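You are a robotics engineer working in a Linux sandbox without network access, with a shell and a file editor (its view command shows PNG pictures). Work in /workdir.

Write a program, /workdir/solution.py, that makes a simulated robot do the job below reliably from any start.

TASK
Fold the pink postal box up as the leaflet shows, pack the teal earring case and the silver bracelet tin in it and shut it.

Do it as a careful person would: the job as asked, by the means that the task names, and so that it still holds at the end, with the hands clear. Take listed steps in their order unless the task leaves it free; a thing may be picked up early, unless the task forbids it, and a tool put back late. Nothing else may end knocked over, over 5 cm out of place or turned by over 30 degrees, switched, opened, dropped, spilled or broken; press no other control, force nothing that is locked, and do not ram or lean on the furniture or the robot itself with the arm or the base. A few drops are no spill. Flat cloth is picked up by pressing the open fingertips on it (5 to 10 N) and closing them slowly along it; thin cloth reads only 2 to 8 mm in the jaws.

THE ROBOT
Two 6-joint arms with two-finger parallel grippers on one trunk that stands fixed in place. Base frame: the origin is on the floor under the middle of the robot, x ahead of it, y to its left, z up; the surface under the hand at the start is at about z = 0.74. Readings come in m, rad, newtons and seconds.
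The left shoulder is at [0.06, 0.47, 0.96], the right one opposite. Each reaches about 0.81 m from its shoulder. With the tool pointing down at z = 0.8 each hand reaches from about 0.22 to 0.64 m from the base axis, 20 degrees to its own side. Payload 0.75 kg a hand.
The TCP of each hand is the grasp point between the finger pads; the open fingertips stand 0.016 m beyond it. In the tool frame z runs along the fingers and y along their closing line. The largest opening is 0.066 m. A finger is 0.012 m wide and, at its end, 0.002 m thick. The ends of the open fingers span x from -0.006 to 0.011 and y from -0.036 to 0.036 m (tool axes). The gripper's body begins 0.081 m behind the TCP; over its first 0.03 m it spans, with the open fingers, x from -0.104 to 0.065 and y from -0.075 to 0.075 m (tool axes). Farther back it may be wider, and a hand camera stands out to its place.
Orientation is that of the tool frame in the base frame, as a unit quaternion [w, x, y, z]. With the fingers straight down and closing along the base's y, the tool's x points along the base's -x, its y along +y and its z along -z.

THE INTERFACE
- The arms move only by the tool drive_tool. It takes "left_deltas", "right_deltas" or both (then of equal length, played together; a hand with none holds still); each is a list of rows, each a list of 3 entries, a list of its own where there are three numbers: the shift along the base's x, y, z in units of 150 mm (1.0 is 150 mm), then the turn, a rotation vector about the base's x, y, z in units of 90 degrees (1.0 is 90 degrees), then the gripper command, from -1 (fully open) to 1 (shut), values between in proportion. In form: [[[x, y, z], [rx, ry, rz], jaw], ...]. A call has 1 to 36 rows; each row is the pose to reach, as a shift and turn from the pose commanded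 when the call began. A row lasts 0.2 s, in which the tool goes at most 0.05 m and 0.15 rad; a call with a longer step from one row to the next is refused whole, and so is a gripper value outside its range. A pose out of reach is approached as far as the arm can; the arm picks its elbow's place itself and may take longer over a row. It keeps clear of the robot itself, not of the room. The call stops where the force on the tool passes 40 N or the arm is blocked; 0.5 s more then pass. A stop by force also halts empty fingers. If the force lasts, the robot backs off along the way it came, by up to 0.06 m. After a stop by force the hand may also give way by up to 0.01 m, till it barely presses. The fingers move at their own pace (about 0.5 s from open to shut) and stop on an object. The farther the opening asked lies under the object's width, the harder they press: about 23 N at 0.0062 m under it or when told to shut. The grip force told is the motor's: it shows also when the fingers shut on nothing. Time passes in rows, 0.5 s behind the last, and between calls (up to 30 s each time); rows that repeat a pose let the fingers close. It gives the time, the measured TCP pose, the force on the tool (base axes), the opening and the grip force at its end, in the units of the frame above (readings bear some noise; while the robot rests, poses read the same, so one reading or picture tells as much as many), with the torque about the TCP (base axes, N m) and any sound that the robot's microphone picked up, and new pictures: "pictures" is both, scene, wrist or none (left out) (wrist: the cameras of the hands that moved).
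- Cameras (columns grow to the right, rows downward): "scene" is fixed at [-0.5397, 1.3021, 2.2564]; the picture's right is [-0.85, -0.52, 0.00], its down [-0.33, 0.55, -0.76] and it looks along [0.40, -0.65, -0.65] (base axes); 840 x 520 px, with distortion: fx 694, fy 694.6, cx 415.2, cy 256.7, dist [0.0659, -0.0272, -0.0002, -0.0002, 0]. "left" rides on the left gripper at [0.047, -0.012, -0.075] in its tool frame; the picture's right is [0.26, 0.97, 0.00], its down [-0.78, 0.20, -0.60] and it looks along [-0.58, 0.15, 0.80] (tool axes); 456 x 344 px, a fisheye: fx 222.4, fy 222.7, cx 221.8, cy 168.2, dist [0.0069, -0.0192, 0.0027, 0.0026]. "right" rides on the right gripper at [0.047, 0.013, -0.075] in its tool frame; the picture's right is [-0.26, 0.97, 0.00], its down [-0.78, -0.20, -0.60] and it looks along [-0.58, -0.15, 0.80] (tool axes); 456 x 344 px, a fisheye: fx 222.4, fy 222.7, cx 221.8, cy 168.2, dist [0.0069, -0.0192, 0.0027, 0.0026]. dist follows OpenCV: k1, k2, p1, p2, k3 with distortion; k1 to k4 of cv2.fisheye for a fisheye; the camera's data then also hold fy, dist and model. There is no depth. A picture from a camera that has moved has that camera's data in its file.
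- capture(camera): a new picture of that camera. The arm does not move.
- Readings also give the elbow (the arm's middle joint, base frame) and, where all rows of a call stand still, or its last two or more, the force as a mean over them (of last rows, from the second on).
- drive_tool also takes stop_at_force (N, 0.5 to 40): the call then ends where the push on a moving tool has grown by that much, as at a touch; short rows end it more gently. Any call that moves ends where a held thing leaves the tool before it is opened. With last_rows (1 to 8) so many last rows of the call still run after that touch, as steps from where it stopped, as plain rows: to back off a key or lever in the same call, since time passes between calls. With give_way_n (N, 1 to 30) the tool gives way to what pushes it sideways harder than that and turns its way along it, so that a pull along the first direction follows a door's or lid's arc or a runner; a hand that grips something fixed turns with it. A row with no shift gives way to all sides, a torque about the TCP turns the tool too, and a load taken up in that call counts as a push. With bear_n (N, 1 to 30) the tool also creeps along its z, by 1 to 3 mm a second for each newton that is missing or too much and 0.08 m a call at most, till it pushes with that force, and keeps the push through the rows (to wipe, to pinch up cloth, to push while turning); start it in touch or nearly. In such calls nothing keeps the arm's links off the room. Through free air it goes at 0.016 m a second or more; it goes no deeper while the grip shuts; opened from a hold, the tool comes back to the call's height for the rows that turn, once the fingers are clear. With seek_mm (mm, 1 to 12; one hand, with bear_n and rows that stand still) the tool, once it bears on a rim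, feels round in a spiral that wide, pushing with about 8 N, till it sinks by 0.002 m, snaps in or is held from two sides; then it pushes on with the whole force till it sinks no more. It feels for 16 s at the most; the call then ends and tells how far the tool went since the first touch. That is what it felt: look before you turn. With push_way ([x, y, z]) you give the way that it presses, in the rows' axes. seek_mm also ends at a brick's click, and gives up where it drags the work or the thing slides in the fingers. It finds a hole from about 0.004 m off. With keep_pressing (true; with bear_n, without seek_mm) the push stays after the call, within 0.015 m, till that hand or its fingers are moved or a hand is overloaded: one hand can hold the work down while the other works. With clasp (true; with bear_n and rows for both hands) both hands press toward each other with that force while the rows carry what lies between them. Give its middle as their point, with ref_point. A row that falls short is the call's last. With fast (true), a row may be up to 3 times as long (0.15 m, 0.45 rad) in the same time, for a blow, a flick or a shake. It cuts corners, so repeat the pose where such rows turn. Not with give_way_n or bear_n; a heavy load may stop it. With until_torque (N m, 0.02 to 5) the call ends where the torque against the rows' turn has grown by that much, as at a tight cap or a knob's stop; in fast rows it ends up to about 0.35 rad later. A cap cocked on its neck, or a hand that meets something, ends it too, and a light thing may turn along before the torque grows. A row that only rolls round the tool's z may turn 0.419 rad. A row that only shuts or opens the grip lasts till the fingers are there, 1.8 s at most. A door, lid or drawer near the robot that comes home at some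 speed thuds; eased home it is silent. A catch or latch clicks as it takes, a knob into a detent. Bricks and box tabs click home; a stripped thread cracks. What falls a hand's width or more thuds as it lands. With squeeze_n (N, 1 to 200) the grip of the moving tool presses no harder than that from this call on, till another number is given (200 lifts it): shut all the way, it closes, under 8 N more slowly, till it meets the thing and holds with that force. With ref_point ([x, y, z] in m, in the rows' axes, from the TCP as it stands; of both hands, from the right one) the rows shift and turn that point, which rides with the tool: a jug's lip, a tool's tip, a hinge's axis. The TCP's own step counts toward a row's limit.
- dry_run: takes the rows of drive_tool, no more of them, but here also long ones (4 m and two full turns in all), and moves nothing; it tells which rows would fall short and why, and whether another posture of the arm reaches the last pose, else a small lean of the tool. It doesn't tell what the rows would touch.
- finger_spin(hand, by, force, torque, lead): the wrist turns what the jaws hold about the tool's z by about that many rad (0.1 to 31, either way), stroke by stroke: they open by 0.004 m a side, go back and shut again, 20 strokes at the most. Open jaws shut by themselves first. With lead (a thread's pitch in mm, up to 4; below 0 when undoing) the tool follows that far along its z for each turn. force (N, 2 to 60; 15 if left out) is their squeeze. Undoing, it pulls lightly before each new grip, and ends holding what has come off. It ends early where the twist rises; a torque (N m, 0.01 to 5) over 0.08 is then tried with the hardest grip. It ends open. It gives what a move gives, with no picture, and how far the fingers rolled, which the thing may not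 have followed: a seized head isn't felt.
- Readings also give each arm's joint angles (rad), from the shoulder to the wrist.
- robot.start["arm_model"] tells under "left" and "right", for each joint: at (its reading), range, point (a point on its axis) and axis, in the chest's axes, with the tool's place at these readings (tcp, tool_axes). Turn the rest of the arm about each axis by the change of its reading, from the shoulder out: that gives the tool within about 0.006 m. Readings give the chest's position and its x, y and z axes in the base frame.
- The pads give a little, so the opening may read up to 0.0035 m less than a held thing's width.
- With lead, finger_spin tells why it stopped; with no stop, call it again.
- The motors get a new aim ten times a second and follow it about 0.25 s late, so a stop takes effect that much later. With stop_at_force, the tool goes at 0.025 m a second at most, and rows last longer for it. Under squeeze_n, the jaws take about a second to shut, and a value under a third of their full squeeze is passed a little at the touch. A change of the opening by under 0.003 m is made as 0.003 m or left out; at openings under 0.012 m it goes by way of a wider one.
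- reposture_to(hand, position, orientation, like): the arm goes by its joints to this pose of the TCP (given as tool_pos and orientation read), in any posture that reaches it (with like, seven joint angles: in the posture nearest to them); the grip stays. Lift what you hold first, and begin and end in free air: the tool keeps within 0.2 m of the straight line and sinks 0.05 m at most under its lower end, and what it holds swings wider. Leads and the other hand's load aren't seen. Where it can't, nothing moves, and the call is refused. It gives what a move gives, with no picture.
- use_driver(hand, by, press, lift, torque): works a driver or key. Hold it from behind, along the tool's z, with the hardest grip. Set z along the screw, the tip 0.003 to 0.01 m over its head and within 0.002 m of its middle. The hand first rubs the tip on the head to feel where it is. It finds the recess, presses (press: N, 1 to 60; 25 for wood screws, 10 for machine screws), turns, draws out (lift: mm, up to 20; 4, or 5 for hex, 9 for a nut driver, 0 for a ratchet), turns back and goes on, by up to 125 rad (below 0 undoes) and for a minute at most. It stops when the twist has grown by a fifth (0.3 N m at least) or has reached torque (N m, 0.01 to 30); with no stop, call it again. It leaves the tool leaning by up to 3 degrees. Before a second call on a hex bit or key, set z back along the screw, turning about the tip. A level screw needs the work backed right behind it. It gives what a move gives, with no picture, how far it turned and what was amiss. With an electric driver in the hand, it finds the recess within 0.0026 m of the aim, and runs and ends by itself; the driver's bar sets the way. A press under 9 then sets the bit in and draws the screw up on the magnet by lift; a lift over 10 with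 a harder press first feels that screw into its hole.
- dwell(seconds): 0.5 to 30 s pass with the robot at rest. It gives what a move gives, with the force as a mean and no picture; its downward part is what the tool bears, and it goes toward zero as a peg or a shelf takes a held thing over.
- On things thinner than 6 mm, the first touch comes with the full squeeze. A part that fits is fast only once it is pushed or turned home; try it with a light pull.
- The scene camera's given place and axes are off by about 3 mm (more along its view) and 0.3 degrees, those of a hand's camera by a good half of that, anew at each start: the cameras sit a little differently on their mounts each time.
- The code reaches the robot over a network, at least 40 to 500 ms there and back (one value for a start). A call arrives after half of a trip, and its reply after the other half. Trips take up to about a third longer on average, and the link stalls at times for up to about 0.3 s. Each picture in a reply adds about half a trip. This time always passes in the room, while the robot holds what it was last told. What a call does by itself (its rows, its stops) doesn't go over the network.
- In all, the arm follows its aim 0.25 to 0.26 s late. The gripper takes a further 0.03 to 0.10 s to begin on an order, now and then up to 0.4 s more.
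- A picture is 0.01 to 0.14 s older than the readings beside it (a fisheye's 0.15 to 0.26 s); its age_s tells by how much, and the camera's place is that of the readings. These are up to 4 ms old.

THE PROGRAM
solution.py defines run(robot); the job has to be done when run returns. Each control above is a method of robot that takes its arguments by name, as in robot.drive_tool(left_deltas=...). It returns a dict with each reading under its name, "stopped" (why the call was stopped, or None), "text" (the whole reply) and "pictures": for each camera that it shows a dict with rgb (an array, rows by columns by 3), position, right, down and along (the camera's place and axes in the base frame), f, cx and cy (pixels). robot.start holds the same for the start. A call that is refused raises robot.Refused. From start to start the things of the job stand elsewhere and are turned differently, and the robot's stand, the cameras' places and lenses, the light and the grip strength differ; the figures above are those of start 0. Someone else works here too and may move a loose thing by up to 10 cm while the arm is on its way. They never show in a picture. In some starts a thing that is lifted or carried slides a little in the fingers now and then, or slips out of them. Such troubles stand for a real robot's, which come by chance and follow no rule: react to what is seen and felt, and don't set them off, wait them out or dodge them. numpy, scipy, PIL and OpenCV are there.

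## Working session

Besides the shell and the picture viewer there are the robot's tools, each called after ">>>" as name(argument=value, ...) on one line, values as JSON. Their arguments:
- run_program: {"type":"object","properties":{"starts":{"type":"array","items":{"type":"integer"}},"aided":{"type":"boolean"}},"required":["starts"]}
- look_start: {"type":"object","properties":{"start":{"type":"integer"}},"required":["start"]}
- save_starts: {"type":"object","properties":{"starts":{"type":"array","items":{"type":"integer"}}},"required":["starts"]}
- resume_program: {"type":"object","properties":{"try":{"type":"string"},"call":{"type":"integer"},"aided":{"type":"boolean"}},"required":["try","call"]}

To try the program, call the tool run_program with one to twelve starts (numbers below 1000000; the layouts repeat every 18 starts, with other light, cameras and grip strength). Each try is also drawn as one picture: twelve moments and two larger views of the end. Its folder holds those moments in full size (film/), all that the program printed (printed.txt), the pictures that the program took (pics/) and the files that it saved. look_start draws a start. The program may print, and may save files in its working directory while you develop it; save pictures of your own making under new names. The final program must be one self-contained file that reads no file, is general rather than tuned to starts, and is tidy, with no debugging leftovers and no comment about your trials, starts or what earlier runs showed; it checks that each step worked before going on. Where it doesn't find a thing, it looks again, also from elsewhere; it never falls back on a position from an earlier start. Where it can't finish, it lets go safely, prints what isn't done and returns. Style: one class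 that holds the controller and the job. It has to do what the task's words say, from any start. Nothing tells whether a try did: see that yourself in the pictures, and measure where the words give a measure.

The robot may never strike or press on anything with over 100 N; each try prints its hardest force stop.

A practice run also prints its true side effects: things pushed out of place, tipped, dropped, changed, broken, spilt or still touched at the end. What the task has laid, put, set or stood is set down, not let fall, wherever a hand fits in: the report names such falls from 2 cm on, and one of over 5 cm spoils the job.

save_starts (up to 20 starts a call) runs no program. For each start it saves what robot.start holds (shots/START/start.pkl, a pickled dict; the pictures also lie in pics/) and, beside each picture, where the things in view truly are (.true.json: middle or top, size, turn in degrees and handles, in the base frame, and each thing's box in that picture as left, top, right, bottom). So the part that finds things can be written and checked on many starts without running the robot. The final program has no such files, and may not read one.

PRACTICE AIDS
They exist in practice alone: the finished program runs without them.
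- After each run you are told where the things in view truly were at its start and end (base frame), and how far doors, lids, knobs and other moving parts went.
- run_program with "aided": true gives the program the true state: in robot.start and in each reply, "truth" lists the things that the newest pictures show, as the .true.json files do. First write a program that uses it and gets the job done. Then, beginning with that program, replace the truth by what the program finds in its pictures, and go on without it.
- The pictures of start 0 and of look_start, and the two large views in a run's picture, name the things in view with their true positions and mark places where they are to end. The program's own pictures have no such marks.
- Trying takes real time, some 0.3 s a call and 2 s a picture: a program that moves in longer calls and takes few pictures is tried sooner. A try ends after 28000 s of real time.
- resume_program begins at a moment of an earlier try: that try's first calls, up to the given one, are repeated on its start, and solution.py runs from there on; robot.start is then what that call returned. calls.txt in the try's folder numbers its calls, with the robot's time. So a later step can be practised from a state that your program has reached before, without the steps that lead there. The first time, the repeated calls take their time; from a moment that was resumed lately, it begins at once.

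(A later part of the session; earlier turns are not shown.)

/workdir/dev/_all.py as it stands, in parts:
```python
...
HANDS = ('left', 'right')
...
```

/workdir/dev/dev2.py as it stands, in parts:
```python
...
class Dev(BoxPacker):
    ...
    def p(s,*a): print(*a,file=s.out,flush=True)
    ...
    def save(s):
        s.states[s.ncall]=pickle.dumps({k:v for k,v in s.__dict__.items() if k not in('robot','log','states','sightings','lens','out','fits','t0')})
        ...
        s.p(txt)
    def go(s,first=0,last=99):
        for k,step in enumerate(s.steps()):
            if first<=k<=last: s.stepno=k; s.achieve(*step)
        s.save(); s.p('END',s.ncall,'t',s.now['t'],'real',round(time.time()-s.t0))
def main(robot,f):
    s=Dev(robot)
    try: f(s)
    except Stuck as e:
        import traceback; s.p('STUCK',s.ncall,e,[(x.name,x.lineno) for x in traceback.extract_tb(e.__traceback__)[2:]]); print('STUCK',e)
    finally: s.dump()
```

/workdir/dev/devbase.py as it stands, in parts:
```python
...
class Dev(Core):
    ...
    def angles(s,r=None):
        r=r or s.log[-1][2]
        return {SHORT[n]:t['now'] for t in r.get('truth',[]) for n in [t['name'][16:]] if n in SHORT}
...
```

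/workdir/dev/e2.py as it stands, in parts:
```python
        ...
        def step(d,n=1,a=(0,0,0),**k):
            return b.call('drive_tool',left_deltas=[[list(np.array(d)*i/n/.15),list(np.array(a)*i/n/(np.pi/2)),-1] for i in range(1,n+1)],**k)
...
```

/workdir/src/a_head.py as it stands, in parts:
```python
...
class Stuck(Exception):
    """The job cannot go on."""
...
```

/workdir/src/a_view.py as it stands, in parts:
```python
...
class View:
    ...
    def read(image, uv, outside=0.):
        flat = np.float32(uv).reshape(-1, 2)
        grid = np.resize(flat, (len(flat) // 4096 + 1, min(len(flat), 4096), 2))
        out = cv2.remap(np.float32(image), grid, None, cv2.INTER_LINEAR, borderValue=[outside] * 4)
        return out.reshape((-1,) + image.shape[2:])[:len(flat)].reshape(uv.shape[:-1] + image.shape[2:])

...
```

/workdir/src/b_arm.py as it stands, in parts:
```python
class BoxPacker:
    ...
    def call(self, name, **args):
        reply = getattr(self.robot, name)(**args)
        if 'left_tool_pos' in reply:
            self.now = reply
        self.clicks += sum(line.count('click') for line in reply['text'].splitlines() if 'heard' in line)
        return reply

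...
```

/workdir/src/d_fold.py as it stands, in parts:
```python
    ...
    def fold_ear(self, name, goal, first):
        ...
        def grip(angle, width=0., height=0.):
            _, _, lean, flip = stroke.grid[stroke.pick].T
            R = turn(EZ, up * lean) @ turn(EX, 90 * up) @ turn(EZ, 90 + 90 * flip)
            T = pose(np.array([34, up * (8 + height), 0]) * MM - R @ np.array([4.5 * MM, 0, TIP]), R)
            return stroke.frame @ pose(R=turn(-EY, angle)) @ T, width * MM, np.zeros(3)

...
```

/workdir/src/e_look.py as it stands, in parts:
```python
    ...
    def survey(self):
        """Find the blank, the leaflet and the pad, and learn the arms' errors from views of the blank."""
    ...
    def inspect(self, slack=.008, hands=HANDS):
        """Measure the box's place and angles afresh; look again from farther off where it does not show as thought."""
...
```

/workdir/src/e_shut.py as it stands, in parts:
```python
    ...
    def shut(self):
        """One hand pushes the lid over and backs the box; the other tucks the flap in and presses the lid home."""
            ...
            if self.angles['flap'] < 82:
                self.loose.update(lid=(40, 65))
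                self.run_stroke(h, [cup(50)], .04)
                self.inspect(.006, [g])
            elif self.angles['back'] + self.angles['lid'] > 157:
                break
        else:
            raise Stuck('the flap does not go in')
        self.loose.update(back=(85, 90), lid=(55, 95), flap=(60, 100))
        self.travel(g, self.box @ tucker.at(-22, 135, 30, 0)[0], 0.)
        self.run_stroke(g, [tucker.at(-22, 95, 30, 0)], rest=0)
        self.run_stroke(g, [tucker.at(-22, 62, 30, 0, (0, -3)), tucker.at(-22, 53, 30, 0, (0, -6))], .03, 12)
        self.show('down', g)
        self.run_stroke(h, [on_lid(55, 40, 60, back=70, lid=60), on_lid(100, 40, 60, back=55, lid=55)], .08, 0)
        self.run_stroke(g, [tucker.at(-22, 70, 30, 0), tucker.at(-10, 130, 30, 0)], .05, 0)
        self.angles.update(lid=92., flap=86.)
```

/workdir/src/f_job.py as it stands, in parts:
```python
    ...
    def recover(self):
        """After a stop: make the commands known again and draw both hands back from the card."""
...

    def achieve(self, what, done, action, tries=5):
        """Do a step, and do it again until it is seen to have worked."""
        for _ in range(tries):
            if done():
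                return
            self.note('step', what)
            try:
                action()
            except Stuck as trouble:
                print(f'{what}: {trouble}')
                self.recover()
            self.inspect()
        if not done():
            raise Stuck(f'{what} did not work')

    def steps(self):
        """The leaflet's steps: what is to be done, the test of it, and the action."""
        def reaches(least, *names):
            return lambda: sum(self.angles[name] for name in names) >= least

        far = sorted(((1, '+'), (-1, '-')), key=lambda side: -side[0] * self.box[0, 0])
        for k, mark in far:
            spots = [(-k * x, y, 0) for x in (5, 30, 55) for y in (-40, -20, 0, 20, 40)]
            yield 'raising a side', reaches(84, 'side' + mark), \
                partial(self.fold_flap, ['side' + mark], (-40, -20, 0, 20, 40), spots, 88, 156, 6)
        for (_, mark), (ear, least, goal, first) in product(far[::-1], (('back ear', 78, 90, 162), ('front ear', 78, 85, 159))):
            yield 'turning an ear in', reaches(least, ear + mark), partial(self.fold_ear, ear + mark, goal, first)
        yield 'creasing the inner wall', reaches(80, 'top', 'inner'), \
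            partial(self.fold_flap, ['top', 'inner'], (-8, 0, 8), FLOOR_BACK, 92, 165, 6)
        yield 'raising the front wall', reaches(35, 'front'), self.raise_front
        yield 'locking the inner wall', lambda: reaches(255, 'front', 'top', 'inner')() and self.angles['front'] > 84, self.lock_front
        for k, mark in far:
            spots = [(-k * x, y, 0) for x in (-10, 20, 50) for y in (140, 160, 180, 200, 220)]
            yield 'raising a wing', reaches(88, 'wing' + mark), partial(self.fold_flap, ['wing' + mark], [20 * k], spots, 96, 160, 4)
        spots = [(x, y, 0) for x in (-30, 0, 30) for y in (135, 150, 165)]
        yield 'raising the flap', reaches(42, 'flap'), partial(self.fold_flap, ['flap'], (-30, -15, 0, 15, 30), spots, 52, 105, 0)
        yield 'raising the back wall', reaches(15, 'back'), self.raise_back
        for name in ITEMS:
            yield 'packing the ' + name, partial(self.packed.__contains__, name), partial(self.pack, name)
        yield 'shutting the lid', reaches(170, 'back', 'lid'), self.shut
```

```bash
cd /workdir; cat src/a_view.py src/a_wmatch.py; cat dev/tr.py; cat solution.py
```

```text
def camera_pose(pic):
    u, _, v = np.linalg.svd(np.column_stack([pic['right'], pic['down'], pic['along']]))
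    return pose(pic['position'], u @ v)


def rims(step=.006):
    """Points along the panels' rims: panel's number, place, outward direction, and the crease's number (0: cut)."""
    rows = []
    for k, name in enumerate(NAMES):
        joined = [k] + [j for j, child in enumerate(NAMES) if PANELS[child][0] == name]
        for a, b in zip(OUTLINES[name], np.roll(OUTLINES[name], -1, 0)):
            middle = apply(CREASES[name], np.r_[(a + b) / 2, 0])
            on = [j for j in joined if j and abs(apply(inv(CREASES[NAMES[j]]), middle)[0]) < 1e-4]
            n, out = int(np.linalg.norm(b - a) / step), unit(b - a)[::-1] * [1, -1]
            rows += [(k, *(a + (b - a) * (i + .5) / n), 0, *out, 0, max(on, default=0)) for i in range(n)]
    rows = np.array(rows)
    return rows[:, 0].astype(int), rows[:, 1:4], rows[:, 4:7], rows[:, 7].astype(int)


def fences(outline):
    """The half planes of a convex outline, padded to eight."""
    out = unit(np.roll(outline, -1, 0) - outline)[:, ::-1] * [1, -1]
    return np.resize(np.c_[out, -(out * outline).sum(1)], (8, 3))


def lineage(name):
    return {name} | lineage(PANELS[name][0]) if name else set()


RIM_PANEL, RIM_POINT, RIM_OUT, RIM_CREASE = rims()
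FENCES = np.array([fences(OUTLINES[name]) for name in NAMES])
MOVED_BY = np.array([[crease in lineage(name) for crease in NAMES[1:]] for name in NAMES])
FINE_OUTLINES = [np.c_[np.linspace(o, np.roll(o, -1, 0), 4, False, axis=1).reshape(-1, 2), np.zeros(4 * len(o))]
                 for o in OUTLINES.values()]


def box_frames(box, angles):
    return box @ np.array(list(panel_frames(angles).values()))


def first_hit(frames, eye, P, margin=0.):
    """For rays from the eye through points: the first panel met (-1: none), and how far beyond the point."""
    R, origin = frames[:, :3, :3], frames[:, :3, 3]
    e, d = np.einsum('kij,ki->kj', R, eye - origin), unit(P - eye) @ R
    t = (np.sign(e[:, 2:]) * CARD / 2 - e[:, 2:]) / (d[..., 2] + 1e-12)
    at = e[:, None, :2] + t[..., None] * d[..., :2]
    inside = (at @ np.swapaxes(FENCES[..., :2], 1, 2) + FENCES[:, None, :, 2]).max(-1) < margin
    t = np.where(inside & (t > 0), t, np.inf)
    return np.where(np.isfinite(t.min(0)), t.argmin(0), -1), t.min(0) - np.linalg.norm(P - eye, axis=1)


class View:
    """A wrist picture, the pose of its camera, the arm's posture, and what the colours tell."""

    def __init__(self, pic, T, hand, q):
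        self.pic, self.T, self.hand, self.q = pic, T, hand, q
        rgb = cv2.GaussianBlur(pic['rgb'].astype(np.float32), (0, 0), .7)
        level = rgb.mean(-1)
        self.red, self.blue = ((rgb[..., k] - rgb[..., 1]) / (level + 20) for k in (0, 2))
        self.pink, self.light = self.blue + .6 * self.red, np.log(level + 10)
        self.wood = np.clip((-.12 - self.blue + .15 * self.red) / .06, 0, 1)
        self.card = np.clip((self.pink - .025) / .05, -1, 1) * (rgb.min(-1) < 235)
        self.teal = np.clip(-self.red / .15 - 1, 0, 1)
        self.pale = np.log((rgb.min(-1) + 10) / (np.percentile(rgb.min(-1), 65) + 10))
        self.dark = (level < .4 * np.percentile(level, 80)) & (self.red < .25)
        self.hidden = np.zeros(level.shape, np.uint8)
        self.cover = cv2.dilate(cv2.morphologyEx(np.uint8(self.dark), cv2.MORPH_OPEN, np.ones((5, 5))), np.ones((5, 5)))

    def project(self, P, T=None):
        T = self.T if T is None else T
        Q, k = (np.asarray(P) - T[:3, 3]) @ T[:3, :3], self.pic['dist']
        r = np.hypot(Q[..., 0], Q[..., 1]) + 1e-12
        a = np.arctan2(r, Q[..., 2])
        b = np.minimum(a * a, 2)
        s = a * (1 + b * (k[0] + b * (k[1] + b * (k[2] + b * k[3])))) / r
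        return Q[..., :2] * s[..., None] * (self.pic['f'], self.pic['fy']) + (self.pic['cx'], self.pic['cy'])

    @staticmethod
    def read(image, uv, outside=0.):
        flat = np.float32(uv).reshape(-1, 2)
        grid = np.resize(flat, (len(flat) // 4096 + 1, min(len(flat), 4096), 2))
        out = cv2.remap(np.float32(image), grid, None, cv2.INTER_LINEAR, borderValue=[outside] * 4)
        return out.reshape((-1,) + image.shape[2:])[:len(flat)].reshape(uv.shape[:-1] + image.shape[2:])

    def fill(self, image, P, T=None, value=1):
        cv2.fillPoly(image, [np.int32(self.project(P, T) * 8)], value, shift=3)

    def hide_robot(self, fingers, P, r):
        """Leave out the own fingers, the other arm's balls and the black corners."""
        for finger in fingers:
            cv2.fillConvexPoly(self.hidden, cv2.convexHull(np.int32(self.project(finger))), 1)
        for uv, size in zip(self.project(P), self.pic['f'] * (r + .004) / np.linalg.norm(P - self.T[:3, 3], axis=1)):
            cv2.circle(self.hidden, (int(uv[0]), int(uv[1])), int(1.1 * size), 1, -1)
        v, u = np.indices(self.hidden.shape)
        self.hidden = cv2.dilate(self.hidden | (np.hypot(u - self.pic['cx'], v - self.pic['cy']) > 222), np.ones((7, 7)))
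        self.cover |= self.hidden

    def overlap(self, frames, T):
        """Pink minus other pixels within the box's outline."""
        mask = np.zeros_like(self.hidden)
        for frame, outline in zip(frames, FINE_OUTLINES):
            self.fill(mask, apply(frame, outline), T)
        return self.card[mask > self.cover].sum()

    def edges(self, frames, T):
        """The box's edges that show from T: rim numbers, points, pixels, normals in the picture, and which end the pink."""
        eye, R = T[:3, 3], frames[RIM_PANEL, :3, :3]
        P = (R @ RIM_POINT[..., None])[..., 0] + frames[RIM_PANEL, :3, 3]
        out, ray = (R @ RIM_OUT[..., None])[..., 0], unit(P - eye)
        face = -np.sign((ray * R[..., 2]).sum(1))[:, None] * R[..., 2]
        P = P + face * CARD / 2
        across = unit(np.cross(np.cross(out, face), ray))
        across *= np.sign((across * out).sum(1))[:, None]
        pixel = np.linalg.norm(P - eye, axis=1) / self.pic['f']
        own, _ = first_hit(frames, eye, P - out * .002)
        beyond, depth = first_hit(frames, eye, P + across * (2 * pixel + CARD)[:, None], .001)
        parallel = np.abs((frames[beyond, :3, 2] * face).sum(1)) > .9
        level = parallel & (np.abs(((P - frames[beyond, :3, 3]) * face).sum(1)) < .004) & (beyond >= 0)
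        band = (RIM_CREASE == 0) & (-(ray * out).sum(1) * CARD > 1.5 * pixel)
        uv = self.project(P, T)
        i = np.flatnonzero((own == RIM_PANEL) & (-(ray * face).sum(1) > .1) & ~level & ((beyond < 0) | band | ~parallel)
                           & ((depth > -.01) | (RIM_CREASE > 0)) & (self.read(self.cover, uv, 1) == 0))
        along = unit(self.project(P[i] + np.cross(out[i], face[i]) * 1e-4, T) - uv[i])[:, ::-1] * [1, -1]
        normal = along * np.sign(((self.project(P[i] + across[i] * 1e-4, T) - uv[i]) * along).sum(1))[:, None]
        return i, P[i], uv[i], normal, ((beyond < 0) | band)[i]

    def slopes(self, frames, T):
        """The edges that show, and how far they shift with the box's x, y, yaw, its angles and the camera's pose."""
        i, P, uv, normal, ends = self.edges(frames, T)
        g = np.stack([((self.project(P + 1e-5 * e, T) - uv) * normal).sum(1) for e in np.eye(3)], 1) / 1e-5
        middle = apply(frames[0], inv(CREASES['floor'])[:3, 3])
        bends = -(np.cross(P[:, None] - frames[1:, :3, 3], g[:, None]) * frames[1:, :3, 1]).sum(2) * MOVED_BY[RIM_PANEL[i]]
        return uv, normal, ends, np.c_[g[:, :2], np.cross(P - middle, g)[:, 2], bends], -np.c_[g, np.cross(P - T[:3, 3], g)]

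    def steps(self, uv, normal, ends, reach):
        """How well the picture shows each edge at offsets along its normal."""
        offsets = np.arange(-reach - 1.5, reach + 1.6, .5)
        at = uv[:, None, None] + normal[:, None, None] * offsets[:, None, None] \
            + (normal[:, ::-1] * [1, -1])[:, None, None] * np.arange(-3, 4, 1.5)[:, None]
        seen = self.read(np.dstack([self.pink, self.light, 1. - self.cover]), at).mean(2)
        inner, outer = (seen[:, :-6] + seen[:, 1:-5]) / 2, (seen[:, 6:] + seen[:, 5:-1]) / 2
        drop = (inner[..., 0] - outer[..., 0]) / .12 * np.clip((inner[..., 0] + .02) / .05, 0, 1)
        shade = np.abs(inner[..., 1] - outer[..., 1]) / .25 * (np.minimum(inner[..., 0], outer[..., 0]) > .02)
        return offsets[3:-3], np.where(ends[:, None], drop, shade) * (np.minimum(inner[..., 2], outer[..., 2]) > .99)


def fit_box(views, box, angles, doubt, rounds=7):
    """Fit the box's edges to views. 'doubt' holds how far x, y, yaw, each angle and each camera may be off (m, rad)."""
    n, start = len(NAMES) + 2, np.radians([angles[name] for name in NAMES[1:]])
    x = np.zeros(len(doubt))
    for k in range(rounds + 1):
        B = slid(box, x[:3])
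        bent = dict(zip(NAMES[1:], np.degrees(start + x[3:n])))
        frames, cameras = box_frames(B, bent), [shifted(v.T, d) for v, d in zip(views, x[n:].reshape(-1, 6))]
        rows = []
        for j, (view, T) in enumerate(zip(views, cameras)):
            uv, normal, ends, by_box, by_camera = view.slopes(frames, T)
            if not len(uv):
                continue
            J = np.zeros((len(uv), len(x)))
            J[:, :n], J[:, n + 6 * j:n + 6 * j + 6] = by_box, by_camera
            width = np.clip(np.linalg.norm(J * doubt, axis=1), 2, 16) * .6 ** k + 1
            offsets, strength = view.steps(uv, normal, ends, np.ceil(2.2 * width.max()))
            peak = (strength[:, 1:-1] >= strength[:, :-2]) & (strength[:, 1:-1] > strength[:, 2:])
            merit = peak * np.tanh(strength[:, 1:-1]) * np.exp(-.5 * (offsets[1:-1] / width[:, None] / 1.3) ** 2)
            best = merit.argmax(1) + 1
            a, b, c = (strength[np.arange(len(uv)), best + d] for d in (-1, 0, 1))
            found = (merit.max(1) > .05) & (b > .35)
            rows.append((J, offsets[best] + np.clip((a - c) / (a - 2 * b + c - 1e-9), -1, 1) / 4,
                         found * np.minimum(b, 1) * np.where(ends, 1, .4), width, ends))
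        if not rows:
            return Fit(box, angles, cameras, -np.inf, 0., 0, np.diag(doubt ** -2.))
        J, error, weight, width, ends = map(np.concatenate, zip(*rows))
        step = np.zeros(len(x))
        for scale in (1.5, .7, .5, .5):
            w = weight / (1 + ((error - J @ step) / (scale * width)) ** 2) / (1.5 * width) ** 2
            info = (J.T * w) @ J + np.diag(doubt ** -2.)
            step = np.linalg.solve(info, (J.T * w) @ error - x / doubt ** 2)
        x += step
    hit = (weight > 0) & (np.abs(error) < 1.5)
    score = sum(v.overlap(frames, T) for v, T in zip(views, cameras)) / 30 + (hit - np.where(ends, .6, .4)).sum()
    return Fit(B, bent, cameras, score, hit[ends].sum() / max(ends.sum(), 1), hit.sum(), info)


def oblong(x, y, a, b, z=0.):
    return np.array([(x + u * a / 2, y + v * b / 2, z) for u, v in ((-1, -1), (1, -1), (1, 1), (-1, 1))])


# The things to be packed, from above: the yaws to try, and qualities of the pixels with the pieces that have them.
CIRCLE = turn(EZ, np.arange(0, 360, 15))[..., 0]
ITEMS = {
    'earring case': (np.arange(0, 90, 2), [
        (lambda view: view.teal, [oblong(x, y, .023, .023) for x, y in product((-.0155, .0155), repeat=2)])]),
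    'bracelet tin': ([0], [
        (lambda view: 1.5 * view.pale, [CIRCLE * ITEM_WIDTH / 2]),
        (lambda view: 4 * view.red, [oblong(x, y, .004, .004) for x, y, _ in CIRCLE * .019])])}


def match(views, layers, middle, span, yaws, cell, rim, eye=100 * EZ):
    """Find a shape from above. A layer is a quality of the pixels, a height, and the convex pieces that have that
    quality; they are seen from 'eye', which is given from the shape. Returns the pose and the contrast to the rim."""
    size = int((max(np.hypot(*piece[:, :2].T).max() + piece[:, 2].max() for *_, pieces in layers for piece in pieces) + rim) / cell) + 1
    axes = [m + np.arange(-(s // cell) - size, s // cell + size + 1) * cell for m, s in zip(middle, np.resize(span, 2))]
    grid, maps = np.stack(np.meshgrid(*axes, [0.], indexing='ij'), -1)[:, :, 0], []
    for quality, height, _ in layers:
        seen = sum(view.read(np.dstack([quality(view), np.ones_like(view.red)]) * (1 - view.hidden[..., None]),
                             view.project(grid + EZ * height)) for view in views)
        maps.append(seen[..., 0] / (seen[..., 1] + .2))
    disc, best = cv2.getStructuringElement(cv2.MORPH_ELLIPSE, (2 * int(rim / cell) + 1,) * 2), (-np.inf,)
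    for yaw in yaws:
        score = 0
        for image, (*_, pieces) in zip(maps, layers):
            inside = np.zeros((2 * size + 1,) * 2, np.uint8)
            for piece in pieces:
                P = piece @ rot(EZ * yaw).T
                P = eye[:2] + (P[:, :2] - eye[:2]) * eye[2] / (eye[2] - P[:, 2:])
                cv2.fillConvexPoly(inside, cv2.convexHull(np.int32((P[:, ::-1] / cell + size) * 16)), 1, shift=4)
            ring = cv2.dilate(inside, disc) - inside
            score = score + cv2.matchTemplate(image, np.float32(inside / inside.sum() - ring / ring.sum()), cv2.TM_CCORR)
        i, j = np.unravel_index(score.argmax(), score.shape)
        if score[i, j] > best[0]:
            best = score[i, j], pose(grid[i + size, j + size] + EZ * TABLE, rot(EZ * yaw))
    return best[1], best[0] / len(layers)


from dev2 import *
import util
log,_=util.load(glob.glob(f'/workdir/runs/{int(sys.argv[1]):03d}_start{sys.argv[5] if len(sys.argv)>5 else "*"}')[0]); a,b=int(sys.argv[2]),int(sys.argv[3]); names=sys.argv[4].split(',')
for name,_,r,d in log[1:]:
    if a<=d['n']<=b and name!='capture':
        txt=f"{d['n']} t{r.get('t',0):.0f} "+' '.join(f"{k}={d['tang'].get(k,0):.0f}" for k in names)
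        for h in HANDS:
            T=inv(d['box'])@d['tool'][h]; txt+=f" | {h[0]} {fmt(apply(T,[(4.5-5.5*np.tanh(8*T[2,0]))*MM,0,TIP])*1e3,1)} F {fmt(d['box'][:3,:3].T@r[h+'_contact_force'])}"
        print(txt)
import sys; sys.path.insert(0,'/workdir/dev')
from dev2 import *
def job(s):
    s.back(57,551); s.quiet=False
    s.shut(); s.inspect(); s.show('end',cam='scene'); s.save(); s.p(s.angles)
def run(robot): main(robot,job)
```

```bash
cd /workdir; python3 - <<'E'
import re
def sub(f,a,b):
    s=open(f).read(); assert s.count(a)==1,(f,a,s.count(a)); open(f,'w').write(s.replace(a,b))
sub('src/b_arm.py',"""        reply = getattr(self.robot, name)(**args)
""","""        try:
            reply = getattr(self.robot, name)(**args)
        except self.robot.Refused as refusal:
            raise Stuck(f'refused: {refusal}') from None
""")
sub('src/f_job.py',"(('back ear', 78, 90, 162), ('front ear', 78, 85, 159))","(('back ear', 84, 91, 169), ('front ear', 78, 85, 159))")
sub('src/d_fold.py',"np.array([34, up * (8 + height), 0])","np.array([40, up * (8 + height), 0])")
sub('src/f_job.py',"""        yield 'shutting the lid', reaches(170, 'back', 'lid'), self.shut
""","""        yield 'shutting the lid', lambda: reaches(170, 'back', 'lid')() and self.angles['flap'] > 75, self.shut

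    def work(self):
        undone = [('finding the blank',), ('folding, packing and shutting the box',)]
        try:
            self.survey()
            undone = list(self.steps())
            while undone:
                self.achieve(*undone[0])
                del undone[0]
            print('The box is folded, packed and shut.')
        except Stuck as trouble:
            print(f'Given up: {trouble}. Not done:', ', '.join(step[0] for step in undone))
        for clear in [self.recover] * bool(undone) + [partial(self.park, h) for h in HANDS]:
            try:
                clear()
            except Stuck as trouble:
                print(f'drawing back: {trouble}')
""")
sub('src/e_shut.py',"lid=(55, 95), flap=(60, 100))","lid=(55, 95), flap=(40, 100))")
sub('src/f_job.py',"""            try:
                action()
            except Stuck as trouble:
                print(f'{what}: {trouble}')
                self.recover()
            self.inspect()
""","""            self.attempt(what, action)
            if not any(self.attempt('looking at the box', self.inspect) for _ in range(3)):
                raise Stuck('the box cannot be made out')
""")
sub('src/f_job.py',"""    def achieve(self""","""    def attempt(self, what, action):
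        """Whether an action ran to its end; if not, the hands are free again."""
        try:
            action()
            return True
        except Stuck as trouble:
            print(f'{what}: {trouble}')
        for _ in range(3):
            try:
                self.recover()
                return False
            except Stuck as trouble:
                print(f'drawing back: {trouble}')
        raise Stuck('the hands do not come free')

    def achieve(self""")
open('src/z_run.py','w').write('''

def run(robot):
    BoxPacker(robot).work()
''')
sub('dev/dev2.py',"""    def go(s,first=0,last=99):""","""    def work(s):
        super().work(); s.save(); s.p('END',s.ncall,'t',s.now['t'],'real',round(time.time()-s.t0))
    def go(s,first=0,last=99):""")
E
cat > dev/assemble.py <<'E'
import glob,re,sys
src=''.join(open(f).read() for f in sorted(glob.glob('/workdir/src/*.py')))
src=re.sub(r'^ *self\.(show|note)\(.*\)\n','',src,flags=re.M)
open(sys.argv[1] if len(sys.argv)>1 else '/workdir/solution.py','w').write(src)
compile(src,'s','exec'); print(src.count('\n'),'lines')
E
python3 dev/assemble.py /tmp/final.py; ls src
cat > solution.py <<'E'
import sys; sys.path.insert(0,'/workdir/dev')
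from dev2 import *
def job(s):
    s.quiet=('over',); s.work()
def run(robot): main(robot,job)
E
```

```text
1494 lines
a_head.py
a_view.py
a_wmatch.py
b_arm.py
c_plan.py
d_fold.py
e_look.py
e_pack.py
e_shut.py
f_job.py
  File "<stdin>", line 43
    sub('src/f_job.py',"""    def achieve(self""","""    def attempt(self, what, action):
                                                  ^^^^^^^^^^^^^^^^^^^^^^^^^^^^^^^^^^^^^^^
SyntaxError: invalid syntax. Perhaps you forgot a comma?
```

>>> run_program(starts=[0,1,4,10], aided=true)

```text
start 0: the program crashed; ended at 0 s after 0 calls; force stops 0; side effects: none; picture: runs/061_start0/film.png
truly, at the start (base frame, m): pink postal box middle [0.348, 0.068, 0.741], turned 156.0 degrees; teal earring case middle [0.464, -0.348, 0.757], turned 91.0 degrees; pink postal box inside top [0.347, 0.067, 0.743], turned 156.0 degrees; silver bracelet tin middle [0.374, -0.34, 0.757], turned 85.0 degrees; pink postal box back wall middle [0.311, -0.014, 0.741], turned to -0.0 degrees (shut 90.0, open 0.0); pink postal box front wall middle [0.385, 0.151, 0.741], turned to -0.0 degrees (shut 90.0, open 0.0); pink postal box left side middle [0.453, 0.021, 0.741], turned to -0.0 degrees (shut 90.0, open 0.0); pink postal box right side middle [0.243, 0.116, 0.741], turned to -0.0 degrees (shut 90.0, open 0.0); pink postal box wall top middle [0.399, 0.181, 0.741], turned to -0.0 degrees (shut 90.0, open 0.0); pink postal box left back ear middle [0.417, -0.059, 0.741], turned to 0.0 degrees (shut 90.0, open 0.0); pink postal box right back ear middle [0.207, 0.036, 0.741], turned to 0.0 degrees (shut 90.0, open 0.0); pink postal box left front ear middle [0.489, 0.101, 0.741], turned to -0.0 degrees (shut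 90.0, open 0.0); pink postal box right front ear middle [0.279, 0.196, 0.741], turned to -0.0 degrees (shut 90.0, open 0.0); pink postal box inner wall middle [0.412, 0.21, 0.741], turned to -0.0 degrees (shut 90.0, open 0.0); pink postal box lid middle [0.275, -0.092, 0.741], turned to -0.0 degrees (shut 90.0, open 0.0); grey order pad middle [0.419, -0.344, 0.744], turned 85.0 degrees
truly, at the end (base frame, m): pink postal box middle [0.348, 0.068, 0.741], turned 156.0 degrees; teal earring case middle [0.464, -0.348, 0.757], turned 91.0 degrees; pink postal box inside top [0.347, 0.067, 0.743], turned 156.0 degrees; silver bracelet tin middle [0.374, -0.34, 0.757], turned 85.0 degrees; pink postal box back wall middle [0.311, -0.014, 0.741], turned to -0.0 degrees (shut 90.0, open 0.0); pink postal box front wall middle [0.385, 0.151, 0.741], turned to -0.0 degrees (shut 90.0, open 0.0); pink postal box left side middle [0.453, 0.021, 0.741], turned to -0.0 degrees (shut 90.0, open 0.0); pink postal box right side middle [0.243, 0.116, 0.741], turned to -0.0 degrees (shut 90.0, open 0.0); pink postal box wall top middle [0.399, 0.181, 0.741], turned to -0.0 degrees (shut 90.0, open 0.0); pink postal box left back ear middle [0.417, -0.059, 0.741], turned to 0.0 degrees (shut 90.0, open 0.0); pink postal box right back ear middle [0.207, 0.036, 0.741], turned to 0.0 degrees (shut 90.0, open 0.0); pink postal box left front ear middle [0.489, 0.101, 0.741], turned to -0.0 degrees (shut 90.0, open 0.0); pink postal box right front ear middle [0.279, 0.196, 0.741], turned to -0.0 degrees (shut 90.0, open 0.0); pink postal box inner wall middle [0.412, 0.21, 0.741], turned to -0.0 degrees (shut 90.0, open 0.0); pink postal box lid middle [0.275, -0.092, 0.741], turned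 to -0.0 degrees (shut 90.0, open 0.0); grey order pad middle [0.419, -0.344, 0.744], turned 85.0 degrees
truly, parts that move: pink postal box back wall turns from 90 (shut) to 0 (open) degrees: -0 at the start, -0 to -0 on the way, -0 at the end; pink postal box front wall turns from 90 (shut) to 0 (open) degrees: -0 at the start, -0 to -0 on the way, -0 at the end; pink postal box left side turns from 90 (shut) to 0 (open) degrees: -0 at the start, -0 to -0 on the way, -0 at the end; pink postal box right side turns from 90 (shut) to 0 (open) degrees: -0 at the start, -0 to -0 on the way, -0 at the end; pink postal box wall top turns from 90 (shut) to 0 (open) degrees: -0 at the start, -0 to -0 on the way, -0 at the end; pink postal box left back ear turns from 90 (shut) to 0 (open) degrees: 0 at the start, 0 to 0 on the way, 0 at the end; pink postal box right back ear turns from 90 (shut) to 0 (open) degrees: 0 at the start, 0 to 0 on the way, 0 at the end; pink postal box left front ear turns from 90 (shut) to 0 (open) degrees: -0 at the start, -0 to -0 on the way, -0 at the end
Traceback (most recent call last):
  File "solution.py", line 5, in run
    def run(robot): main(robot,job)
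                    ~~~~^^^^^^^^^^^
  File "/workdir/dev/dev2.py", line 100, in main
    try: f(s)
         ~^^^
  File "solution.py", line 4, in job
    s.quiet=('over',); s.work()
                       ^^^^^^
AttributeError: 'Dev' object has no attribute 'work'

start 1: the program crashed; ended at 0 s after 0 calls; force stops 0; side effects: none; picture: runs/061_start1/film.png
truly, at the start (base frame, m): pink postal box middle [0.433, 0.057, 0.741], turned -162.0 degrees; teal earring case middle [0.404, -0.387, 0.757], turned 26.0 degrees; pink postal box inside top [0.433, 0.056, 0.743], turned -162.0 degrees; silver bracelet tin middle [0.373, -0.303, 0.757], turned 20.0 degrees; pink postal box right side middle [0.323, 0.022, 0.741], turned to -0.0 degrees (shut 90.0, open 0.0); pink postal box right front ear middle [0.296, 0.105, 0.741], turned to -0.0 degrees (shut 90.0, open 0.0); pink postal box front wall middle [0.405, 0.144, 0.741], turned to -0.0 degrees (shut 90.0, open 0.0); pink postal box right back ear middle [0.349, -0.061, 0.741], turned to 0.0 degrees (shut 90.0, open 0.0); pink postal box wall top middle [0.395, 0.175, 0.741], turned to -0.0 degrees (shut 90.0, open 0.0); pink postal box back wall middle [0.46, -0.029, 0.741], turned to -0.0 degrees (shut 90.0, open 0.0); grey order pad middle [0.388, -0.345, 0.744], turned 20.0 degrees; pink postal box inner wall middle [0.386, 0.205, 0.741], turned to -0.0 degrees (shut 90.0, open 0.0); pink postal box left side middle [0.543, 0.092, 0.741], turned to -0.0 degrees (shut 90.0, open 0.0); pink postal box right lid wing middle [0.389, -0.145, 0.741], turned to 0.0 degrees (shut 90.0, open 0.0); pink postal box left front ear middle [0.516, 0.176, 0.741], turned to -0.0 degrees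 (shut 90.0, open 0.0); pink postal box lid middle [0.486, -0.111, 0.741], turned to -0.0 degrees (shut 90.0, open 0.0)
truly, at the end (base frame, m): pink postal box middle [0.433, 0.057, 0.741], turned -162.0 degrees; teal earring case middle [0.404, -0.387, 0.757], turned 26.0 degrees; pink postal box inside top [0.433, 0.056, 0.743], turned -162.0 degrees; silver bracelet tin middle [0.373, -0.303, 0.757], turned 20.0 degrees; pink postal box right side middle [0.323, 0.022, 0.741], turned to -0.0 degrees (shut 90.0, open 0.0); pink postal box right front ear middle [0.296, 0.105, 0.741], turned to -0.0 degrees (shut 90.0, open 0.0); pink postal box front wall middle [0.405, 0.144, 0.741], turned to -0.0 degrees (shut 90.0, open 0.0); pink postal box right back ear middle [0.349, -0.061, 0.741], turned to 0.0 degrees (shut 90.0, open 0.0); pink postal box wall top middle [0.395, 0.175, 0.741], turned to -0.0 degrees (shut 90.0, open 0.0); pink postal box back wall middle [0.46, -0.029, 0.741], turned to -0.0 degrees (shut 90.0, open 0.0); grey order pad middle [0.388, -0.345, 0.744], turned 20.0 degrees; pink postal box inner wall middle [0.386, 0.205, 0.741], turned to -0.0 degrees (shut 90.0, open 0.0); pink postal box left side middle [0.543, 0.092, 0.741], turned to -0.0 degrees (shut 90.0, open 0.0); pink postal box right lid wing middle [0.389, -0.145, 0.741], turned to 0.0 degrees (shut 90.0, open 0.0); pink postal box left front ear middle [0.516, 0.176, 0.741], turned to -0.0 degrees (shut 90.0, open 0.0); pink postal box lid middle [0.486, -0.111, 0.741], turned to -0.0 degrees (shut 90.0, open 0.0)
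truly, parts that move: pink postal box right side turns from 90 (shut) to 0 (open) degrees: -0 at the start, -0 to -0 on the way, -0 at the end; pink postal box right front ear turns from 90 (shut) to 0 (open) degrees: -0 at the start, -0 to -0 on the way, -0 at the end; pink postal box front wall turns from 90 (shut) to 0 (open) degrees: -0 at the start, -0 to -0 on the way, -0 at the end; pink postal box right back ear turns from 90 (shut) to 0 (open) degrees: 0 at the start, 0 to 0 on the way, 0 at the end; pink postal box wall top turns from 90 (shut) to 0 (open) degrees: -0 at the start, -0 to -0 on the way, -0 at the end; pink postal box back wall turns from 90 (shut) to 0 (open) degrees: -0 at the start, -0 to -0 on the way, -0 at the end; pink postal box inner wall turns from 90 (shut) to 0 (open) degrees: -0 at the start, -0 to -0 on the way, -0 at the end; pink postal box left side turns from 90 (shut) to 0 (open) degrees: -0 at the start, -0 to -0 on the way, -0 at the end
Traceback (most recent call last):
  File "solution.py", line 5, in run
    def run(robot): main(robot,job)
                    ~~~~^^^^^^^^^^^
  File "/workdir/dev/dev2.py", line 100, in main
    try: f(s)
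         ~^^^
  File "solution.py", line 4, in job
    s.quiet=('over',); s.work()
                       ^^^^^^
AttributeError: 'Dev' object has no attribute 'work'

start 4: the program crashed; ended at 0 s after 0 calls; force stops 0; side effects: none; picture: runs/061_start4/film.png
truly, at the start (base frame, m): pink postal box middle [0.321, 0.15, 0.741], turned -161.0 degrees; teal earring case middle [0.659, -0.179, 0.757], turned 65.0 degrees; pink postal box inside top [0.322, 0.148, 0.743], turned -161.0 degrees; silver bracelet tin middle [0.583, -0.132, 0.757], turned 59.0 degrees; pink postal box back wall middle [0.351, 0.064, 0.741], turned to -0.0 degrees (shut 90.0, open 0.0); pink postal box front wall middle [0.292, 0.235, 0.741], turned to -0.0 degrees (shut 90.0, open 0.0); pink postal box left side middle [0.431, 0.188, 0.741], turned to -0.0 degrees (shut 90.0, open 0.0); pink postal box right side middle [0.212, 0.112, 0.741], turned to -0.0 degrees (shut 90.0, open 0.0); pink postal box wall top middle [0.281, 0.266, 0.741], turned to -0.0 degrees (shut 90.0, open 0.0); pink postal box left back ear middle [0.459, 0.105, 0.741], turned to 0.0 degrees (shut 90.0, open 0.0); pink postal box right back ear middle [0.241, 0.029, 0.741], turned to 0.0 degrees (shut 90.0, open 0.0); pink postal box left front ear middle [0.402, 0.27, 0.741], turned to -0.0 degrees (shut 90.0, open 0.0); pink postal box right front ear middle [0.184, 0.195, 0.741], turned to -0.0 degrees (shut 90.0, open 0.0); pink postal box lid middle [0.379, -0.017, 0.741], turned to -0.0 degrees (shut 90.0, open 0.0); pink postal box inner wall middle [0.271, 0.296, 0.741], turned to -0.0 degrees (shut 90.0, open 0.0); pink postal box left lid wing middle [0.477, 0.014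, 0.741], turned to 0.0 degrees (shut 90.0, open 0.0)
truly, at the end (base frame, m): pink postal box middle [0.321, 0.15, 0.741], turned -161.0 degrees; teal earring case middle [0.659, -0.179, 0.757], turned 65.0 degrees; pink postal box inside top [0.322, 0.148, 0.743], turned -161.0 degrees; silver bracelet tin middle [0.583, -0.132, 0.757], turned 59.0 degrees; pink postal box back wall middle [0.351, 0.064, 0.741], turned to -0.0 degrees (shut 90.0, open 0.0); pink postal box front wall middle [0.292, 0.235, 0.741], turned to -0.0 degrees (shut 90.0, open 0.0); pink postal box left side middle [0.431, 0.188, 0.741], turned to -0.0 degrees (shut 90.0, open 0.0); pink postal box right side middle [0.212, 0.112, 0.741], turned to -0.0 degrees (shut 90.0, open 0.0); pink postal box wall top middle [0.281, 0.266, 0.741], turned to -0.0 degrees (shut 90.0, open 0.0); pink postal box left back ear middle [0.459, 0.105, 0.741], turned to 0.0 degrees (shut 90.0, open 0.0); pink postal box right back ear middle [0.241, 0.029, 0.741], turned to 0.0 degrees (shut 90.0, open 0.0); pink postal box left front ear middle [0.402, 0.27, 0.741], turned to -0.0 degrees (shut 90.0, open 0.0); pink postal box right front ear middle [0.184, 0.195, 0.741], turned to -0.0 degrees (shut 90.0, open 0.0); pink postal box lid middle [0.379, -0.017, 0.741], turned to -0.0 degrees (shut 90.0, open 0.0); pink postal box inner wall middle [0.271, 0.296, 0.741], turned to -0.0 degrees (shut 90.0, open 0.0); pink postal box left lid wing middle [0.477, 0.014, 0.741], turned to 0.0 degrees (shut 90.0, open 0.0)
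truly, parts that move: pink postal box back wall turns from 90 (shut) to 0 (open) degrees: -0 at the start, -0 to -0 on the way, -0 at the end; pink postal box front wall turns from 90 (shut) to 0 (open) degrees: -0 at the start, -0 to -0 on the way, -0 at the end; pink postal box left side turns from 90 (shut) to 0 (open) degrees: -0 at the start, -0 to -0 on the way, -0 at the end; pink postal box right side turns from 90 (shut) to 0 (open) degrees: -0 at the start, -0 to -0 on the way, -0 at the end; pink postal box wall top turns from 90 (shut) to 0 (open) degrees: -0 at the start, -0 to -0 on the way, -0 at the end; pink postal box left back ear turns from 90 (shut) to 0 (open) degrees: 0 at the start, 0 to 0 on the way, 0 at the end; pink postal box right back ear turns from 90 (shut) to 0 (open) degrees: 0 at the start, 0 to 0 on the way, 0 at the end; pink postal box left front ear turns from 90 (shut) to 0 (open) degrees: -0 at the start, -0 to -0 on the way, -0 at the end
Traceback (most recent call last):
  File "solution.py", line 5, in run
    def run(robot): main(robot,job)
                    ~~~~^^^^^^^^^^^
  File "/workdir/dev/dev2.py", line 100, in main
    try: f(s)
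         ~^^^
  File "solution.py", line 4, in job
    s.quiet=('over',); s.work()
                       ^^^^^^
AttributeError: 'Dev' object has no attribute 'work'

start 10: the program crashed; ended at 0 s after 0 calls; force stops 0; side effects: none; picture: runs/061_start10/film.png
truly, at the start (base frame, m): pink postal box middle [0.374, 0.208, 0.741], turned -169.0 degrees; teal earring case middle [0.648, -0.132, 0.757], turned 81.0 degrees; pink postal box inside top [0.374, 0.207, 0.743], turned -169.0 degrees; silver bracelet tin middle [0.562, -0.108, 0.757], turned 75.0 degrees; leaflet middle [0.628, 0.37, 0.873], turned -62.0 degrees; pink postal box left front ear middle [0.47, 0.317, 0.741], turned to -0.0 degrees (shut 90.0, open 0.0); pink postal box lid flap middle [0.424, -0.044, 0.741], turned to -0.0 degrees (shut 90.0, open 0.0); pink postal box wall top middle [0.35, 0.329, 0.741], turned to -0.0 degrees (shut 90.0, open 0.0); pink postal box right lid wing middle [0.308, 0.012, 0.741], turned to 0.0 degrees (shut 90.0, open 0.0); pink postal box front wall middle [0.356, 0.297, 0.741], turned to -0.0 degrees (shut 90.0, open 0.0); pink postal box inner wall middle [0.343, 0.36, 0.741], turned to -0.0 degrees (shut 90.0, open 0.0); pink postal box left side middle [0.487, 0.231, 0.741], turned to -0.0 degrees (shut 90.0, open 0.0); pink postal box lid middle [0.408, 0.035, 0.741], turned to -0.0 degrees (shut 90.0, open 0.0); pink postal box right back ear middle [0.278, 0.1, 0.741], turned to 0.0 degrees (shut 90.0, open 0.0); pink postal box back wall middle [0.392, 0.119, 0.741], turned to -0.0 degrees (shut 90.0, open 0.0); pink postal box left back ear middle [0.504, 0.145, 0.741], turned to 0.0 degrees (shut 90.0, open 0.0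)
truly, at the end (base frame, m): pink postal box middle [0.374, 0.208, 0.741], turned -169.0 degrees; teal earring case middle [0.648, -0.132, 0.757], turned 81.0 degrees; pink postal box inside top [0.374, 0.207, 0.743], turned -169.0 degrees; silver bracelet tin middle [0.562, -0.108, 0.757], turned 75.0 degrees; leaflet middle [0.628, 0.37, 0.873], turned -62.0 degrees; pink postal box left front ear middle [0.47, 0.317, 0.741], turned to -0.0 degrees (shut 90.0, open 0.0); pink postal box lid flap middle [0.424, -0.044, 0.741], turned to -0.0 degrees (shut 90.0, open 0.0); pink postal box wall top middle [0.35, 0.329, 0.741], turned to -0.0 degrees (shut 90.0, open 0.0); pink postal box right lid wing middle [0.308, 0.012, 0.741], turned to 0.0 degrees (shut 90.0, open 0.0); pink postal box front wall middle [0.356, 0.297, 0.741], turned to -0.0 degrees (shut 90.0, open 0.0); pink postal box inner wall middle [0.343, 0.36, 0.741], turned to -0.0 degrees (shut 90.0, open 0.0); pink postal box left side middle [0.487, 0.231, 0.741], turned to -0.0 degrees (shut 90.0, open 0.0); pink postal box lid middle [0.408, 0.035, 0.741], turned to -0.0 degrees (shut 90.0, open 0.0); pink postal box right back ear middle [0.278, 0.1, 0.741], turned to 0.0 degrees (shut 90.0, open 0.0); pink postal box back wall middle [0.392, 0.119, 0.741], turned to -0.0 degrees (shut 90.0, open 0.0); pink postal box left back ear middle [0.504, 0.145, 0.741], turned to 0.0 degrees (shut 90.0, open 0.0)
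truly, parts that move: pink postal box left front ear turns from 90 (shut) to 0 (open) degrees: -0 at the start, -0 to -0 on the way, -0 at the end; pink postal box lid flap turns from 90 (shut) to 0 (open) degrees: -0 at the start, -0 to -0 on the way, -0 at the end; pink postal box wall top turns from 90 (shut) to 0 (open) degrees: -0 at the start, -0 to -0 on the way, -0 at the end; pink postal box right lid wing turns from 90 (shut) to 0 (open) degrees: 0 at the start, 0 to 0 on the way, 0 at the end; pink postal box front wall turns from 90 (shut) to 0 (open) degrees: -0 at the start, -0 to -0 on the way, -0 at the end; pink postal box inner wall turns from 90 (shut) to 0 (open) degrees: -0 at the start, -0 to -0 on the way, -0 at the end; pink postal box left side turns from 90 (shut) to 0 (open) degrees: -0 at the start, -0 to -0 on the way, -0 at the end; pink postal box lid turns from 90 (shut) to 0 (open) degrees: -0 at the start, -0 to -0 on the way, -0 at the end
Traceback (most recent call last):
  File "solution.py", line 5, in run
    def run(robot): main(robot,job)
                    ~~~~^^^^^^^^^^^
  File "/workdir/dev/dev2.py", line 100, in main
    try: f(s)
         ~^^^
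  File "solution.py", line 4, in job
    s.quiet=('over',); s.work()
                       ^^^^^^
AttributeError: 'Dev' object has no attribute 'work'
```

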